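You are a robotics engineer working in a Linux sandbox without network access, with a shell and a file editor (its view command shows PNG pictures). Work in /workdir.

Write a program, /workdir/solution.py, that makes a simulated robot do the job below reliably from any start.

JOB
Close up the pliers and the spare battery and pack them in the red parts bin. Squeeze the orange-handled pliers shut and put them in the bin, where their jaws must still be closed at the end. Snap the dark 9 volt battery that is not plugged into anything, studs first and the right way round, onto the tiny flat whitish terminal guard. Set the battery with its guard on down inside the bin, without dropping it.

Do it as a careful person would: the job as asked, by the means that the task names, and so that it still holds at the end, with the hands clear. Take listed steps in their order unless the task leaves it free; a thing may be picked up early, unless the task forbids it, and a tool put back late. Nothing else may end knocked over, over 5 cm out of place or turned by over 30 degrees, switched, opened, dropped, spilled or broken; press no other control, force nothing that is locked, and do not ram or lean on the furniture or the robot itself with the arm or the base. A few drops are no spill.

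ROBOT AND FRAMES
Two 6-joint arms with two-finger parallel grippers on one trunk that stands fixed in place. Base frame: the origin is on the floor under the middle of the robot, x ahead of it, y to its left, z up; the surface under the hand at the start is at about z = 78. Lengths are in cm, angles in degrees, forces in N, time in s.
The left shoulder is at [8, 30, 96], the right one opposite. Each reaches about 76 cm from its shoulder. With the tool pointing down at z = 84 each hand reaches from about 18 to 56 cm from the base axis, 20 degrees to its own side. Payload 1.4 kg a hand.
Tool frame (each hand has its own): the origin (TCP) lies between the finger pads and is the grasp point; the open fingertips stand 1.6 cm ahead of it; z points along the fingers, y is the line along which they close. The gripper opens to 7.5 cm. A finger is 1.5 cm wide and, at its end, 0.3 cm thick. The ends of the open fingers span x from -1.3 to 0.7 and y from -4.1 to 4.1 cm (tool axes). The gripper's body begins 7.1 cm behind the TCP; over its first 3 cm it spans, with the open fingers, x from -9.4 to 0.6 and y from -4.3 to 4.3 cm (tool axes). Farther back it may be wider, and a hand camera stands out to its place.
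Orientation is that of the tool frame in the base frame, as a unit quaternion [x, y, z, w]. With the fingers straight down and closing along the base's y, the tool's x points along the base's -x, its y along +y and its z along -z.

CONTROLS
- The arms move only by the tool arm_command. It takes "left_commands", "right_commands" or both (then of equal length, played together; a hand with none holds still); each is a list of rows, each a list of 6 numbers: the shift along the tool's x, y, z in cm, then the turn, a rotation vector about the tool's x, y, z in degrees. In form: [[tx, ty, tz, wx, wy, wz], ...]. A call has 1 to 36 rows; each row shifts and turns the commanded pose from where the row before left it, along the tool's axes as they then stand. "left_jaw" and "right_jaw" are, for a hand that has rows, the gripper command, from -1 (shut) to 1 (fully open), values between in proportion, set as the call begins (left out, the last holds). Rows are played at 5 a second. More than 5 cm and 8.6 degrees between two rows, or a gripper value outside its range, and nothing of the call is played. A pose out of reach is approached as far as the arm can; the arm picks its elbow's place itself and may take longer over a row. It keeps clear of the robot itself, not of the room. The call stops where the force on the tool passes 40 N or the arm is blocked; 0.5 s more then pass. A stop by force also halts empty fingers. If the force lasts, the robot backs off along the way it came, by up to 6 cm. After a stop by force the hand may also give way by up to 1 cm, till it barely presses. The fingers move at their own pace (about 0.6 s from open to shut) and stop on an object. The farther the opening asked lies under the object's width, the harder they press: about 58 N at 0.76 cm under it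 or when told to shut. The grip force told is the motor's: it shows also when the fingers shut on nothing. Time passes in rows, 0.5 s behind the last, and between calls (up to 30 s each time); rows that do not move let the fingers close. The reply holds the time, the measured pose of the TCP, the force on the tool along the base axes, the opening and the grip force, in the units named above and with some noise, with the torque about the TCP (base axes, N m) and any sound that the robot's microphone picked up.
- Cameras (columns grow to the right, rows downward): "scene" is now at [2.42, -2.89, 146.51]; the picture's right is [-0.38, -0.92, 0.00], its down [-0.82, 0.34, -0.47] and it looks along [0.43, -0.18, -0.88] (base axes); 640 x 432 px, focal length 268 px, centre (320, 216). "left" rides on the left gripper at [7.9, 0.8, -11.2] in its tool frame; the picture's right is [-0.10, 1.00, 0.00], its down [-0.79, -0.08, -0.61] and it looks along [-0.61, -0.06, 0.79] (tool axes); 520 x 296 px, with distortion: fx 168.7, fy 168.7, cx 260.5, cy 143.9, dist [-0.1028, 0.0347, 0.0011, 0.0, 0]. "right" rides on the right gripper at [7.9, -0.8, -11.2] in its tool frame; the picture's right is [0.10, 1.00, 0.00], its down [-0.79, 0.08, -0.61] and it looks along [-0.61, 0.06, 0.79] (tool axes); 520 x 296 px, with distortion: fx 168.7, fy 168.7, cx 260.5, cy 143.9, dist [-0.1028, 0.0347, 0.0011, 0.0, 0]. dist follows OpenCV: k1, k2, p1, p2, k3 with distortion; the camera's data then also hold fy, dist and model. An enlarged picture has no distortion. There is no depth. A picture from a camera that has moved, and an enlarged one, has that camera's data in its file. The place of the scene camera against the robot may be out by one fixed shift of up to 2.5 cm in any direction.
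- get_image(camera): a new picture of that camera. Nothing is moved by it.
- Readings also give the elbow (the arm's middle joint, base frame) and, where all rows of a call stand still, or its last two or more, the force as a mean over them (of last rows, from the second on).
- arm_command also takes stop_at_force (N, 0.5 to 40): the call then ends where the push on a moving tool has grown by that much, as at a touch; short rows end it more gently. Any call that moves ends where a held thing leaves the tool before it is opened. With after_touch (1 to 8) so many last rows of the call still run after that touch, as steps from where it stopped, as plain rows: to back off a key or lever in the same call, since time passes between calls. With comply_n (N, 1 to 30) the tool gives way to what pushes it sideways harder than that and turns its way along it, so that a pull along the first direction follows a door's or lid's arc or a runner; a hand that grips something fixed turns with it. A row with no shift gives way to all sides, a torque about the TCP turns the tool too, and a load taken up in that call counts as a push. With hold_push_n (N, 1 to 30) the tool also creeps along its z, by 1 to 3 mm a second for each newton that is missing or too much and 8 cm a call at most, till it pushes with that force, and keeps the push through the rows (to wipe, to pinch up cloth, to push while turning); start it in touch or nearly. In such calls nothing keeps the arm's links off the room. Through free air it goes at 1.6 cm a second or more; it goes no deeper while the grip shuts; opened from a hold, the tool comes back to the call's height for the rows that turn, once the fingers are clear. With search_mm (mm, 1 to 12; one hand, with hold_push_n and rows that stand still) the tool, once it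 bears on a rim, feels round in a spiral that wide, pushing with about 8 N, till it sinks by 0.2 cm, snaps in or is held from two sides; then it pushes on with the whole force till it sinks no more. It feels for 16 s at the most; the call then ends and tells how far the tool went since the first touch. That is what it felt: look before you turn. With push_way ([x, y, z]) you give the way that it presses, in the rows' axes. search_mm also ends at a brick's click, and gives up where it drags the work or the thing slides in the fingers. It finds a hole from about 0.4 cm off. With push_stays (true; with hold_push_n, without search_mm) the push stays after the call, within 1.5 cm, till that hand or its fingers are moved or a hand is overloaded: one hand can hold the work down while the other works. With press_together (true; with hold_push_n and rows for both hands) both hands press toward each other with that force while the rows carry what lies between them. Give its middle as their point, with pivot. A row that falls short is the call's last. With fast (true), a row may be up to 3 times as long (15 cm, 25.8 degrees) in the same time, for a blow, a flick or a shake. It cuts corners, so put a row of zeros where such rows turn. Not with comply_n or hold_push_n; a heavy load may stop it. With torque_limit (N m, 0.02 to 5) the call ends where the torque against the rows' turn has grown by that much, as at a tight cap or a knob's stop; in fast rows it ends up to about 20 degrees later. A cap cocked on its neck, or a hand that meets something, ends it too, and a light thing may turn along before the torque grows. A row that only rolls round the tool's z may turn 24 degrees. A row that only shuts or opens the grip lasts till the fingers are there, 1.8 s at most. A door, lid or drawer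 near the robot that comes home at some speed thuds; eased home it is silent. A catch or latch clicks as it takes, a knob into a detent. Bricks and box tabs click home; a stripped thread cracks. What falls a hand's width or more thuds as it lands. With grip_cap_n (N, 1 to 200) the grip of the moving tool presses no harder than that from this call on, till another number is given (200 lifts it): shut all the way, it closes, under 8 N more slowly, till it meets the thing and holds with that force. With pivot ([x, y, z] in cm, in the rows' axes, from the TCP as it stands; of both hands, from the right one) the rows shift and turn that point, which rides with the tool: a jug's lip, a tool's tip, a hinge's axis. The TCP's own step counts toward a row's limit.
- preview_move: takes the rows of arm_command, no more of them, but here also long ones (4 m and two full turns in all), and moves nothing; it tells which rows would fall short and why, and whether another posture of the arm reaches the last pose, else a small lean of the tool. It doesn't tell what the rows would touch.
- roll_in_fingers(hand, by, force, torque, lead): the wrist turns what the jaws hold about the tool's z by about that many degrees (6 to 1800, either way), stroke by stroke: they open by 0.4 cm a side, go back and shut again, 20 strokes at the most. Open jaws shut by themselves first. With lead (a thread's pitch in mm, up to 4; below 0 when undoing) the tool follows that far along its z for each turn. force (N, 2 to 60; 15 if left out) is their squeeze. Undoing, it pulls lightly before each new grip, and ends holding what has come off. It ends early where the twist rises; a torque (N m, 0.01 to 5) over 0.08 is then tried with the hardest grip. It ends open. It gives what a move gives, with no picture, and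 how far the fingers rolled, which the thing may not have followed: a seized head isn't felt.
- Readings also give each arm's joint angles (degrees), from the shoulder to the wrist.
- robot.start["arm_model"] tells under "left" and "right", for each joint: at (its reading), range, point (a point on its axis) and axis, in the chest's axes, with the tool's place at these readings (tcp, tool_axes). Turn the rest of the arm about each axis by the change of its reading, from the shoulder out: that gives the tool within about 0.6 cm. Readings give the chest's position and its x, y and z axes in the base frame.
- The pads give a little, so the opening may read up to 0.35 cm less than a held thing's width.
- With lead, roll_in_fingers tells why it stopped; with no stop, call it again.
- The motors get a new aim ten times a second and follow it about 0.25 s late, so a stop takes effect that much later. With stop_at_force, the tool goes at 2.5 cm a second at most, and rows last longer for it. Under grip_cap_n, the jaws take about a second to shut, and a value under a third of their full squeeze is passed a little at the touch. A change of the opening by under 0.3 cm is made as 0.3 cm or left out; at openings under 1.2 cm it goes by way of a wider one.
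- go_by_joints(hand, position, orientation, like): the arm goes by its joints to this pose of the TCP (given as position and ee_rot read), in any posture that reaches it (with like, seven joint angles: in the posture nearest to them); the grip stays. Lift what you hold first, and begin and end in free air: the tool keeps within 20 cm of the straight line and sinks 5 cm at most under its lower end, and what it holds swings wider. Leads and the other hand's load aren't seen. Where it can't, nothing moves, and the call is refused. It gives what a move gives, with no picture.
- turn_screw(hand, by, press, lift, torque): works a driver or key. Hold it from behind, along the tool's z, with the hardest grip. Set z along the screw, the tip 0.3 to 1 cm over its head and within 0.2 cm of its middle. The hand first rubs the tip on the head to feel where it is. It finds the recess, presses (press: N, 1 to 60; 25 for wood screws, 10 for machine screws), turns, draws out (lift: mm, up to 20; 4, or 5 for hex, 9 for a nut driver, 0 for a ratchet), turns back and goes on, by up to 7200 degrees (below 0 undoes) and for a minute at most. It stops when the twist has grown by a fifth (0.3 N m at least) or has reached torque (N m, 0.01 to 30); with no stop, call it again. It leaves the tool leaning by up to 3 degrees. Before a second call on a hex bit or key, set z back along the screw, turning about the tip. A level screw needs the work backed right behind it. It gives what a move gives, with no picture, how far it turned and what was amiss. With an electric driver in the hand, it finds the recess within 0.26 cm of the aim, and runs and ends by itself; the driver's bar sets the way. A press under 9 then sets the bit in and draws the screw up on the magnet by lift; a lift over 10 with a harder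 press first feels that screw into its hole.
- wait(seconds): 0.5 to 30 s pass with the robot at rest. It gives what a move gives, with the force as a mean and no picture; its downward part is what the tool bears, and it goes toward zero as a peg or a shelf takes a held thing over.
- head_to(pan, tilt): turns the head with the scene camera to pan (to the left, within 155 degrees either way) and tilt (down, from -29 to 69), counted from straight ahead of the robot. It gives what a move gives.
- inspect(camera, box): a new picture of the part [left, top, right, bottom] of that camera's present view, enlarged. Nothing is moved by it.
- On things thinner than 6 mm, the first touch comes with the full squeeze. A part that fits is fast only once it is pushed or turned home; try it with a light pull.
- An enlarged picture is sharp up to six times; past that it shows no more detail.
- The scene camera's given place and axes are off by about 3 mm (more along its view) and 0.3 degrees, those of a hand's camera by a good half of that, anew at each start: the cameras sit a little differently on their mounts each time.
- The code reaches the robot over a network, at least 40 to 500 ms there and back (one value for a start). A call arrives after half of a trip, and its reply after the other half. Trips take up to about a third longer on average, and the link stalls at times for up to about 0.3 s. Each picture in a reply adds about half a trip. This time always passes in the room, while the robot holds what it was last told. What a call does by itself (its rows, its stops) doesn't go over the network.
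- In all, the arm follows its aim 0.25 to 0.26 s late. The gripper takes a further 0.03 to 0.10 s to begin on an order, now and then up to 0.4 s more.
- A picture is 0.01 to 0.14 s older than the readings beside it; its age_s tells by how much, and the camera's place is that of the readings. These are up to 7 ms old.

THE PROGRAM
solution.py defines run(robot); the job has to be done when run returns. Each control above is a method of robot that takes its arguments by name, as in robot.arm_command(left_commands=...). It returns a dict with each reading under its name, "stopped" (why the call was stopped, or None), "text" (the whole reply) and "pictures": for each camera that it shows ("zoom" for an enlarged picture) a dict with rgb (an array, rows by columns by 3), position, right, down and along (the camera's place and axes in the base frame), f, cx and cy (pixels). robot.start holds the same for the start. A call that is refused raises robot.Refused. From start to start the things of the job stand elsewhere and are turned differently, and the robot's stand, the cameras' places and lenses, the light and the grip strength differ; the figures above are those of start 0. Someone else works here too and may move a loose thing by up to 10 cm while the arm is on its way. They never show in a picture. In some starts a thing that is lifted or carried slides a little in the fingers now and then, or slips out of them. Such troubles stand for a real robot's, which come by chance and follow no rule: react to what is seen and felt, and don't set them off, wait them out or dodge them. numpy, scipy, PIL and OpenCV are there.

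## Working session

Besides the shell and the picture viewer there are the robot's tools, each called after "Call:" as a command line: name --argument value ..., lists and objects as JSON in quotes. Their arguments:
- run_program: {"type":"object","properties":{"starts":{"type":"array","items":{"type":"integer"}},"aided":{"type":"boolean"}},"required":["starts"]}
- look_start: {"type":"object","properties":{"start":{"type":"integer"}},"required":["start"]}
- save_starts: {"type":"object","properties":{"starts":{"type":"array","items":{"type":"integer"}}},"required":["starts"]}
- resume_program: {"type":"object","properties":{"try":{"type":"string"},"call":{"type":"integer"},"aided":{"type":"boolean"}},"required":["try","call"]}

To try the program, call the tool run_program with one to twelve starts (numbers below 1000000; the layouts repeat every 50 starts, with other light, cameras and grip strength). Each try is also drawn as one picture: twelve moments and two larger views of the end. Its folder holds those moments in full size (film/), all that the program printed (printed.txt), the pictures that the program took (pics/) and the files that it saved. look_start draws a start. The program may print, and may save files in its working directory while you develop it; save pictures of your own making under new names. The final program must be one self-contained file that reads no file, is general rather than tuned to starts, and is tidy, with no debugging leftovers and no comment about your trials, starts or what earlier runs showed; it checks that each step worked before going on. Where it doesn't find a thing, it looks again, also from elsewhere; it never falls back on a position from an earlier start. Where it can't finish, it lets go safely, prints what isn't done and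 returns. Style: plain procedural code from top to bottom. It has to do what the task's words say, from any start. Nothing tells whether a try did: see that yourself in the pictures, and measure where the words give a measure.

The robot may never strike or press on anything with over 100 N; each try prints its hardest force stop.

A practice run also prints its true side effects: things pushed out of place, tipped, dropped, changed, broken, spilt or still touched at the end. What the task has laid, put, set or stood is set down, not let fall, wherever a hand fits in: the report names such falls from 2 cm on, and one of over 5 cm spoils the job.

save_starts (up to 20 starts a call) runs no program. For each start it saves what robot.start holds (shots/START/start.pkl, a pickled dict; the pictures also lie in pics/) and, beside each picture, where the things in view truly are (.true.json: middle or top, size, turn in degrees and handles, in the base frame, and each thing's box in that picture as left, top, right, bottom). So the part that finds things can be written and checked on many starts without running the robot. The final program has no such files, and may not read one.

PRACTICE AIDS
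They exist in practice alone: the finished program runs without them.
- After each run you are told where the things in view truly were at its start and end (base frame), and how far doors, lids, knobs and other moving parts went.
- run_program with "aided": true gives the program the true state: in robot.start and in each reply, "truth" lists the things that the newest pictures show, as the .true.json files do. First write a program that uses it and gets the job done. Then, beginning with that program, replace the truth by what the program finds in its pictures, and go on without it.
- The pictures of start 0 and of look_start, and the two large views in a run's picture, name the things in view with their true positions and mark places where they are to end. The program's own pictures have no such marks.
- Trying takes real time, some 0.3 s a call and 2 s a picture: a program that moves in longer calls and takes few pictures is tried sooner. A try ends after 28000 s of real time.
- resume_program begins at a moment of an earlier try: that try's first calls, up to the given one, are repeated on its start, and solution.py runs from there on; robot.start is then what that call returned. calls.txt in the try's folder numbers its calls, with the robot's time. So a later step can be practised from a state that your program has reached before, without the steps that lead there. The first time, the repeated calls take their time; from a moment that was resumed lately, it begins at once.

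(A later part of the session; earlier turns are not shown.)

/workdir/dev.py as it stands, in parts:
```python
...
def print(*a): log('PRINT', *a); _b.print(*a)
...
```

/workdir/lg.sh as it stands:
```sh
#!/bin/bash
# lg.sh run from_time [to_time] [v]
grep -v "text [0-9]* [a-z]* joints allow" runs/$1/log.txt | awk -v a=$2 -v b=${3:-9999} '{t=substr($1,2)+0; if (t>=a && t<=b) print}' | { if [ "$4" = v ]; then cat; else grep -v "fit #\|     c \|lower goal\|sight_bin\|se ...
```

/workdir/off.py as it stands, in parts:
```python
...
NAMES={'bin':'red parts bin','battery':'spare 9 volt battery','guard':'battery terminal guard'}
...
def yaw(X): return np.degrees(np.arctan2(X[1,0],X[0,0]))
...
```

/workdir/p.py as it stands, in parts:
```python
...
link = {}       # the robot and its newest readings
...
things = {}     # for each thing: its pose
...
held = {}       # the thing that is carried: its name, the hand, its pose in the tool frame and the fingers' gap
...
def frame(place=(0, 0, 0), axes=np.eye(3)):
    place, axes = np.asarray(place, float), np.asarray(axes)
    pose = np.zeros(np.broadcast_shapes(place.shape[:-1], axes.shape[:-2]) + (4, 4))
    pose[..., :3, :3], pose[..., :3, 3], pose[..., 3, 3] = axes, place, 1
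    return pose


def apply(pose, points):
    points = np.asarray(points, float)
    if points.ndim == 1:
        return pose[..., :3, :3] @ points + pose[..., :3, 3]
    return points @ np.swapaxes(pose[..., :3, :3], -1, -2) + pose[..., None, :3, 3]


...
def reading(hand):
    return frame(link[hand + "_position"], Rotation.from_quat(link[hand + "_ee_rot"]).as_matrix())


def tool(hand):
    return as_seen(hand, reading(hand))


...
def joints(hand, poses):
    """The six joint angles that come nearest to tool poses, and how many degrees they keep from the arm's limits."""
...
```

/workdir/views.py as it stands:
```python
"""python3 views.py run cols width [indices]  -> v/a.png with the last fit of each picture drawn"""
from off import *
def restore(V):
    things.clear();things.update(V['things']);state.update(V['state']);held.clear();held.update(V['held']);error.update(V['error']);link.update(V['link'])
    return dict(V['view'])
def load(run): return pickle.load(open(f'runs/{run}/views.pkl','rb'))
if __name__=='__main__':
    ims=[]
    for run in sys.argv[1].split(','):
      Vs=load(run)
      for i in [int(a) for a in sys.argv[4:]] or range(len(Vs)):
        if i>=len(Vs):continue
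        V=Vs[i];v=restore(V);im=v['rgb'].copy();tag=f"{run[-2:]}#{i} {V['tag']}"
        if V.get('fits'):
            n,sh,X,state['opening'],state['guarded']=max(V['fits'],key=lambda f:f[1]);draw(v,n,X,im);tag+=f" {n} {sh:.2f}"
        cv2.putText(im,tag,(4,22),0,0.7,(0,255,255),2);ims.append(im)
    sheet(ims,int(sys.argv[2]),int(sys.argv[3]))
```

```bash
cd /workdir; cat > tr.py <<'EOF'
"""tr.py run first last : believed vs true pose of the carried thing, relative to the bin"""
from views import *
np.set_printoptions(precision=2,suppress=True,linewidth=200)
Vs=load(sys.argv[1]);B0=None
for i,V in enumerate(Vs):
    if not int(sys.argv[2])<=i<=int(sys.argv[3]) or not V['held']: continue
    restore(V);n=held['name'];T=V['T'];h=held['hand']
    nxt=Vs[i+1] if i+1<len(Vs) else V
    X=things[n]
    after=(frame(reading(h)[:3,3]+nxt['error'][h][0],nxt['error'][h][1]@reading(h)[:3,:3]))@held['pose']
    if n=='pliers': tp=np.array(T['pliers handle']['pivot']);pt=(0,0,0.9);t=T['orange combination pliers']
    else: t=T[NAMES[n]];tp=np.array(t['centre']);pt=(0,0,2.3 if n=='battery' else 0.3)
    tb=np.array(T['red parts bin']['centre'])-(0,0,6.2)
    e=lambda X:(tp-tb)-(apply(X,pt)-things['bin'][:3,3])
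    tl=lambda X:np.degrees(np.arccos(min(X[2,2],1)))
    print(i,f"[{link['clock']:.0f}]",V['tag'],[(f[0],round(float(f[1]),2)) for f in V.get('fits',[])][-1:],'true',tp,'bin',tb[:2],'err before',e(X),'after',e(after),f"tilt {tl(after):.0f}/{t['tilt']} yaw {yaw(after):.0f}/{t['yaw']}",joints(h,tool(h))[0][0].round())
EOF
python tr.py 027_start0 15 38; python views.py 027_start0 4 400 16 17 18 19 20 21 36 37
```

```text
15 [87] right [('pliers', 0.78)] true [ 32.8 -23.   83.1] bin [50. -7.] err before [-0.16  0.16  0.06] after [-0.16  0.16  0.06] tilt 0/1 yaw -55/-54.0 [  25.   12.  124.   51.    9. -106.]
16 [91] right [('bin', 0.99)] true [ 34.5 -20.7  96.2] bin [50. -7.] err before [-0.33  0.25  0.26] after [0.19 0.06 0.14] tilt 27/28 yaw -57/-56.0 [  29.  -16.  125.   49.    5. -102.]
17 [94] right [('bin', 0.93)] true [ 47.3 -17.7 100.1] bin [50. -7.] err before [ 0.2   0.16 -0.18] after [ 0.03  0.24 -0.2 ] tilt 25/27 yaw -80/-79.0 [ 31.  25.  73.  67. -11. -81.]
18 [97] right [('pliers', 0.84)] true [ 52.3 -11.   88. ] bin [50. -7.] err before [ 0.8   1.71 -0.59] after [ 0.8   1.71 -0.59] tilt 10/12 yaw -88/-87.0 [ 30.  64.  28.  84.  -3. -68.]
19 [102] right [('bin', 0.97)] true [ 51.6 -14.6  89.7] bin [50. -7.] err before [ 0.26  1.11 -0.43] after [ 0.01  0.27 -0.25] tilt 10/12 yaw -81/-80.0 [ 27.  54.  43.  80.  -2. -78.]
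20 [106] right [('bin', 0.98)] true [ 50.7 -14.   89.6] bin [50. -7.] err before [-0.36 -0.68  0.06] after [-0.02  0.04 -0.18] tilt 14/15 yaw -77/-77.0 [ 29.  43.  63.  64.  -0. -81.]
21 [114] right [('pliers', 0.85)] true [ 51.2 -10.   83. ] bin [50.1 -6. ] err before [ 0.76  0.44 -0.62] after [ 0.76  0.44 -0.62] tilt 2/5 yaw -89/-88.0 [ 29.  69.  28.  82.   4. -66.]
22 [141] scene [] true [ 33.6 -40.2  97.1] bin [50.1 -5.8] err before [ 0.55 -1.99  0.64] after [ 0.55 -1.99  0.64] tilt 29/25 yaw -140/-137.0 [-25.  -1. 104.  63.  32. -66.]Traceback (most recent call last):
  File "/workdir/tr.py", line 16, in <module>
    print(i,f"[{link['clock']:.0f}]",V['tag'],[(f[0],round(float(f[1]),2)) for f in V.get('fits',[])][-1:],'true',tp,'bin',tb[:2],'err before',e(X),'after',e(after),f"tilt {tl(after):.0f}/{t['tilt']} yaw {yaw(after):.0f}/{t['yaw']}",joints(h,tool(h))[0][0].round())
                                                                                                                                               ~^^^
  File "/workdir/tr.py", line 14, in <lambda>
    e=lambda X:(tp-tb)-(apply(X,pt)-things['bin'][:3,3])
                                    ~~~~~~^^^^^^^
KeyError: 'bin'
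```

View /workdir/v/a.png

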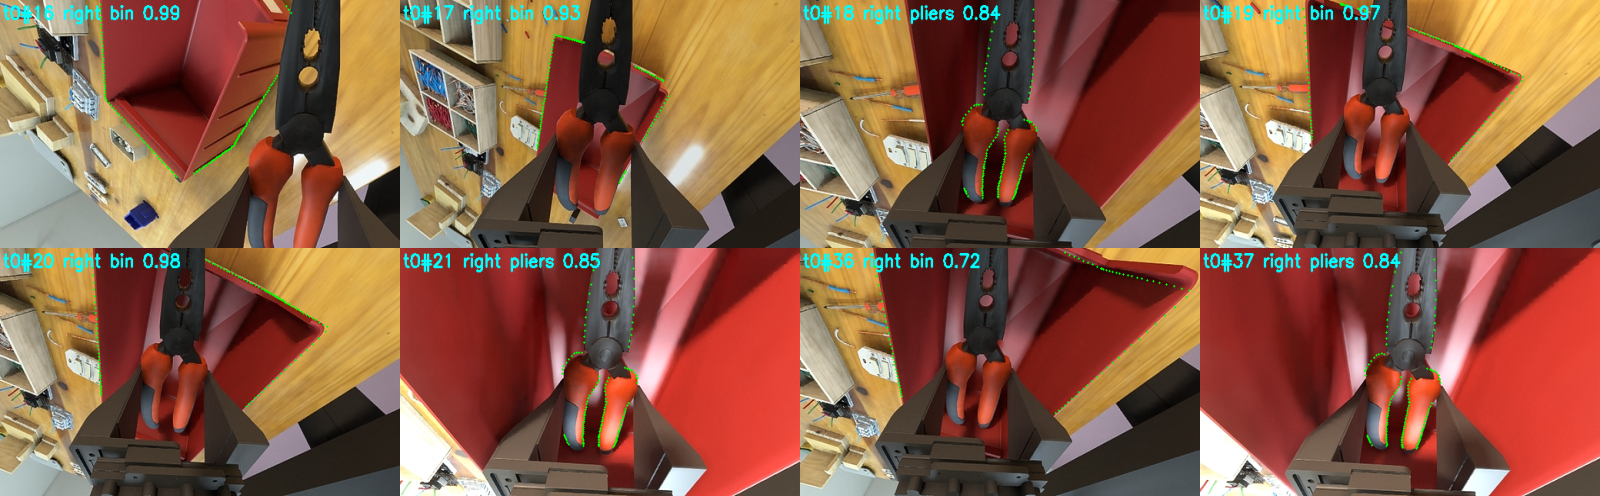

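```bash
cd /workdir; sed -i "s/or not V\['held'\]: continue/or not V['held'] or 'bin' not in V['things']: continue/" tr.py; W=200 ./lg.sh 027_start0 410 540 | cut -c1-260; python tr.py 027_start0 60 100 | cut -c1-200
```

```text
[410] lower -> right height -0.50 off [-0.07 -0.2 -0.5 ] [-0.28 0.26 -0.1 ] F [-0.3, 0.2, 0.4]
[418] check_grip -> slid 0.21 gap 2.55 in tool [-0.05 0.11 4.14] now [29.81 8.64 82.62] y-119.8 t0.7 TRUE [30.8, 9.6, 84.9] y-119.0 t0
[418] choose -> battery right width 2.55 grip z [ 0.01 0.01 -1. ] goal [ 44.95 -11.95 78.82] y90.7 t0.6 final True
[418] route -> right to [ 44.92 -12.14 86.95] q [24. 64. 32. 87. -3. 16.] least 1.67 top 99 call 343
[439] check_grip -> slid 0.17 gap 2.53 in tool [-0.06 -0.04 4.22] now [ 46.88 -12.42 83.89] y90.0 t4.1 TRUE [47.5, -11.8, 86.2] y89.0 t3
[439] route -> right to [ 44.92 -12.14 86.95] q [22. 57. 45. 82. 1. 16.] least 1.67 top 91 call 355
[455] check_grip -> slid 4.29 gap 2.53 in tool [-3.78 -0.04 4.73] now [ 48.68 -12.07 82.55] y90.9 t37.1 TRUE [45.7, -12.1, 85.4] y90.0 t1
[455] choose -> battery right width 2.53 grip z [ 0.02 0.61 -0.79] goal [ 52.91 -11.94 78.94] y-159.5 t4.8 final True
[455] route -> right to [ 52.58 -12.32 88.97] q [ 35. 70. 29. 89. -36. -77.] least 1.35 top 98 call 370
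[476] text 380 right hand out of reach, approached as far as the arm can: row 2 (row 2: joint 4 at its end (1 is at the shoulder); short by 1.8 cm and 3.0 degrees)
[478] PRINT Trouble: the right arm is at the end of its reach.
[478] route -> right to [ 34.46 -37.99 98.34] q [-25. -1. 105. 63. 33. -66.] least 3.92 top 106 call 380
[487] find -> bin [49.39 -4.34 78. ] y-2.2 t0.0 open 0 head -0.53 TRUE [50.2, -4.9, 84.2] y-2.0 t0
[487] choose -> battery right width 2.53 grip z [ 0.02 0.61 -0.79] goal [ 53.09 -12.35 78.87] y-153.6 t3.2 final True
[487] route -> right to [ 52.96 -12.19 88.93] q [ 37. 72. 28. 88. -41. -81.] least 0.87 top 99 call 390
[507] check_grip -> slid 3.33 gap 2.53 in tool [-5.92 -0.02 2.86] now [51.13 -8.51 87.58] y-155.2 t46.7 TRUE [53.4, -13.7, 91.6] y-155.0 t31
[507] choose -> battery right width 2.53 grip z [ 0.02 0.97 -0.24] goal [ 52.91 -13.91 79.06] y-1.3 t11.9 final True
[507] route -> right to [ 53.17 -13.92 89.63] q [-2. 68. 44. 82. 58. 81.] least 0.24 top 108 call 397
[539] check_grip -> slid 3.40 gap 2.53 in tool [-5.42 0.01 -0.12] now [ 52.17 -16.26 89.15] y-3.6 t50.3 TRUE [53.4, -12.7, 93.2] y-4.0 t65
[539] PRINT Trouble: no hand has room to move the battery.
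[539] route -> right to [ 34.54 -38.06 99.4 ] q [-25. -1. 105. 63. 33. -66.] least 2.96 top 99 call 416
60 [322] left [('guard', 0.85)] true [35.3 15.3 81.5] bin [50.2 -4.9] err before [0.14 0.63 0.44] after [0.14 0.63 0.44] tilt 1/1 yaw 139/138.0 [-26.  19. 117.  46. -15. 102.]
61 [324] left [('guard', 0.85)] true [35.  15.4 80.9] bin [50.2 -4.9] err before [0.09 0.58 0.46] after [0.09 0.58 0.46] tilt 1/1 yaw 140/138.0 [-26.  20. 117.  46. -15. 102.]
62 [339] left [('battery', 0.99)] true [34.7 15.5 84.7] bin [50.2 -4.9] err before [0.1  0.65 0.36] after [0.1  0.65 0.36] tilt 1/1 yaw 140/139.0 [-26.  15. 113.  54. -15. 102.]
63 [339] left [('guard', 1.0)] true [34.7 15.5 84.7] bin [50.2 -4.9] err before [0.03 0.62 0.31] after [0.03 0.62 0.31] tilt 1/1 yaw 139/139.0 [-26.  15. 113.  54. -15. 102.]
64 [352] left [('battery', 1.0)] true [30.8 10.2 84.9] bin [50.2 -4.9] err before [-0.13  0.78  0.26] after [-0.13  0.78  0.26] tilt 0/2 yaw -120/-120.0 [-37.  12. 117.  39.  -2. -11.]
68 [418] right [('battery', 0.97)] true [30.8  9.6 84.9] bin [50.2 -4.9] err before [0.03 0.56 0.05] after [0.03 0.56 0.05] tilt 0/0 yaw -120/-119.0 [ 62.  54.  50.  80.  -1. -96.]
69 [428] right [('bin', 0.93)] true [36.1  1.7 97. ] bin [50.2 -4.9] err before [-0.    1.14  0.28] after [0.64 0.08 0.55] tilt 18/16 yaw -161/-161.0 [ 51.  31.  64.  73.  -2. -66.]
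70 [431] right [('bin', 1.0)] true [40.9 -3.8 96.8] bin [50.2 -4.9] err before [0.94 0.1  0.48] after [ 0.2  -0.08  0.29] tilt 17/16 yaw 164/163.0 [ 40.  35.  57.  76.  -4. -40.]
71 [434] right [('bin', 0.93)] true [44.5 -8.4 96.9] bin [50.2 -4.9] err before [ 0.56 -0.11  0.39] after [ 0.18 -0.19  0.15] tilt 20/18 yaw 128/126.0 [ 31.  36.  56.  74.  -4. -13.]
72 [436] right [('bin', 0.93)] true [ 48.5 -12.7  97.3] bin [50.2 -4.9] err before [ 0.57 -0.16  0.35] after [ 0.   -0.3   0.14] tilt 21/20 yaw 94/92.0 [21. 38. 52. 74. -4. 13.]
73 [439] right [('bin', 0.85)] true [ 47.5 -11.8  86.2] bin [50.2 -4.9] err before [ 0.57  0.01 -0.51] after [-0.15  0.17 -0.06] tilt 4/3 yaw 90/89.0 [21. 57. 42. 82. -2. 17.]
74 [439] right [('battery', 0.67)] true [ 47.5 -11.8  86.2] bin [50.2 -4.9] err before [-0.15  0.17 -0.06] after [-0.15  0.17 -0.06] tilt 4/3 yaw 90/89.0 [21. 57. 42. 82. -2. 17.]
75 [444] right [('bin', 0.8)] true [ 47.7 -10.3  88.7] bin [50.2 -4.9] err before [-0.53 -0.14  0.28] after [-0.23 -0.39  0.18] tilt 10/10 yaw 92/90.0 [23. 49. 51. 74. -2. 17.]
76 [448] right [('bin', 0.84)] true [49.2 -9.5 87.6] bin [50.2 -4.9] err before [-0.34 -0.1   0.33] after [-0.21 -0.27  0.23] tilt 14/13 yaw 97/95.0 [22. 50. 51. 69.  4. 12.]
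77 [452] right [('bin', 0.83)] true [ 47.2 -11.2  85.6] bin [50.2 -4.9] err before [-0.05 -0.24  0.07] after [-0.33 -0.25  0.3 ] tilt 5/4 yaw 93/91.0 [21. 55. 49. 76.  1. 15.]
78 [455] right [('battery', 0.77)] true [ 45.7 -12.1  85.4] bin [50.2 -4.9] err before [-0.23 -0.21  0.02] after [-0.23 -0.21  0.02] tilt 0/1 yaw 91/90.0 [21. 55. 48. 81.  0. 16.]
79 [468] right [('bin', 0.87)] true [ 46.8 -14.1  93.6] bin [50.2 -4.9] err before [-3.08 -1.44  0.97] after [-2.58 -0.66  0.11] tilt 51/14 yaw 103/102.0 [19. 38. 59. 72.  4.  2.]
80 [470] right [('bin', 0.97)] true [ 46.8 -15.6  92.5] bin [50.2 -4.9] err before [-2.18 -1.77  0.16] after [-2.09 -1.79  0.79] tilt 48/14 yaw 136/135.0 [ 24.  38.  62.  72.  -6. -28.]
81 [473] right [('bin', 1.0)] true [ 47.2 -17.6  94.4] bin [50.2 -4.9] err before [-1.32 -2.32  1.27] after [-1.15 -1.84  1.52] tilt 35/20 yaw 171/170.0 [ 28.  38.  63.  75. -19. -57.]
82 [476] right [('bin', 0.88)] true [ 50.6 -15.4  94.5] bin [50.2 -4.9] err before [-0.1  -1.2   2.07] after [-0.14 -1.58  2.22] tilt 16/30 yaw -162/-163.0 [ 33.  50.  47.  85. -31. -77.]
83 [487] scene [] true [ 36.3 -37.9  98.3] bin [50.2 -4.9] err before [-1.78 -2.66  0.38] after [-1.78 -2.66  0.38] tilt 81/38 yaw 131/130.0 [-26.  -1. 105.  63.  34. -67.]
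85 [487] left [('bin', 0.98)] true [ 36.2 -37.9  98.3] bin [50.2 -4.9] err before [-1.73 -1.84  0.38] after [-1.73 -1.84  0.38] tilt 81/38 yaw 131/130.0 [-26.  -1. 105.  63.  34. -67.]
86 [487] right [('bin', 0.91)] true [ 36.2 -37.9  98.3] bin [50.2 -4.9] err before [-1.73 -1.84  0.38] after [-2.13 -1.48 -0.13] tilt 76/38 yaw 130/130.0 [-26.  -1. 105.  63.  34. -67.]
87 [487] scene [] true [ 36.2 -37.9  98.3] bin [50.2 -4.9] err before [-2.13 -1.48 -0.13] after [-2.13 -1.48 -0.13] tilt 76/38 yaw 130/130.0 [-26.  -1. 105.  63.  34. -67.]
88 [501] right [('bin', 0.65)] true [ 43.4 -32.1  97.5] bin [50.2 -4.9] err before [-1.19 -1.76  0.59] after [-1.27 -2.3   0.65] tilt 55/20 yaw 155/156.0 [ -2.  14.  86.  68.  11. -74.]
89 [504] right [('bin', 0.88)] true [ 48.9 -21.3  96.7] bin [50.2 -4.9] err before [-0.47 -1.76  1.35] after [ 0.02 -1.82  1.35] tilt 35/16 yaw -173/-172.0 [ 21.  30.  69.  72. -11. -83.]
90 [507] right [('bin', 0.93)] true [ 53.4 -13.7  91.6] bin [50.2 -4.9] err before [ 0.7  -0.35  1.63] after [ 0.34 -1.72  2.32] tilt 10/31 yaw -155/-155.0 [ 33.  59.  38.  86. -32. -85.]
91 [507] right [('battery', 0.82)] true [ 53.4 -13.7  91.6] bin [50.2 -4.9] err before [ 0.34 -1.72  2.32] after [ 0.34 -1.72  2.32] tilt 10/31 yaw -155/-155.0 [ 33.  59.  38.  86. -32. -85.]
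92 [518] right [('bin', 0.82)] true [ 51.9 -14.   99.6] bin [50.2 -4.9] err before [-0.31 -4.02  1.5 ] after [ 0.11 -3.67  0.93] tilt 70/24 yaw -172/-172.0 [ 28.  38.  51.  75. -15. -76.]
93 [521] right [('bin', 0.98)] true [ 48.6 -14.3  96.8] bin [50.2 -4.9] err before [-1.51 -3.53 -0.33] after [-1.58 -3.04 -0.61] tilt 94/20 yaw 152/153.0 [ 23.  33.  61.  70.   1. -47.]
94 [524] right [('bin', 0.95)] true [ 45.3 -12.9  95.9] bin [50.2 -4.9] err before [-2.77 -1.7  -0.76] after [-2.77 -1.78 -0.63] tilt 98/21 yaw 125/125.0 [ 19.  32.  65.  69.  12. -19.]
95 [527] right [('bin', 0.9)] true [ 42.8 -11.3  97. ] bin [50.2 -4.9] err before [-3.36 -0.28  0.07] after [-3.48 -0.32 -0.38] tilt 86/30 yaw 96/95.0 [14. 29. 70. 69. 26.  9.]
96 [529] right [('bin', 1.0)] true [ 42.  -10.2  99.3] bin [50.2 -4.9] err before [-2.99  0.69  1.09] after [-3.08  0.74  1.41] tilt 66/43 yaw 56/55.0 [ 9. 25. 81. 62. 41. 37.]
97 [532] right [('bin', 1.0)] true [ 42.2 -10.  103.2] bin [50.2 -4.9] err before [-2.02  0.93  2.86] after [-1.73  1.12  2.87] tilt 39/56 yaw 17/17.0 [ 4. 22. 88. 58. 54. 66.]
98 [535] right [('bin', 1.0)] true [ 43.8 -11.6 106.8] bin [50.2 -4.9] err before [-0.14  0.19  3.78] after [0.29 0.26 3.67] tilt 8/69 yaw -5/-5.0 [  0.  18.  97.  50.  67. 101.]
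99 [537] right [('bin', 1.0)] true [ 51.9 -12.6  97.6] bin [50.2 -4.9] err before [0.7  0.32 3.49] after [0.27 0.74 3.58] tilt 8/67 yaw -4/-4.0 [-1. 45. 74. 57. 67. 93.]
100 [539] right [('bin', 0.99)] true [ 53.4 -12.7  93.2] bin [50.2 -4.9] err before [0.27 0.98 3.49] after [0.22 1.22 3.48] tilt 10/65 yaw -3/-4.0 [-1. 53. 69. 56. 64. 91.]
```

```bash
cd /workdir; python views.py 027_start0 4 400 68 73 74 77 78 91 79 101; W=170 ./lg.sh 027_start0 439 456 v | grep "fit\|check"
```

```text
[439] fit #73 right bin 0.86 moved [-0.22 0.5 0.66] [ 2.19 1.04 -1.03]
[439] fit #73 right bin 0.85 moved [-0. -0.01 0.01] [-0.04 0.01 0. ]
[439] fit #74 right battery 0.62 moved [ 0.01 -0.15 -0.08] [-0.28 0.35 0.21]
[439] fit #74 right battery 0.67 moved [-0.09 -0. -0.07] [-0.57 0.96 0.57]
[439] check_grip -> slid 0.17 gap 2.53 in tool [-0.06 -0.04 4.22] now [ 46.88 -12.42 83.89] y90.0 t4.1 TRUE [47.5, -11.8, 86.2] y89.0 t3
[444] fit #75 right bin 0.80 moved [ 0.5 -0.36 -0.12] [-0.68 -1.06 0.08]
[444] fit #75 right bin 0.80 moved [ 0. -0. 0.] [-0. -0. -0.]
[448] fit #76 right bin 0.84 moved [ 0.19 -0.22 -0.12] [-0.28 -0.23 -0.3 ]
[448] fit #76 right bin 0.84 moved [-0. 0. 0.] [-0. -0. -0.]
[452] fit #77 right bin 0.83 moved [-0.29 0.08 0.3 ] [0.68 0.07 0.05]
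[452] fit #77 right bin 0.83 moved [-0. 0. -0.] [-0. 0. 0.]
[455] fit #78 right battery 0.00 moved [0. 0. 0.] [-0. 0. -0.]
[455] fit #78 right battery 0.77 moved [-0.05 -0. -0.04] [-0.35 2.67 0.42]
[455] check_grip -> slid 4.29 gap 2.53 in tool [-3.78 -0.04 4.73] now [ 48.68 -12.07 82.55] y90.9 t37.1 TRUE [45.7, -12.1, 85.4] y90.0 t1
```

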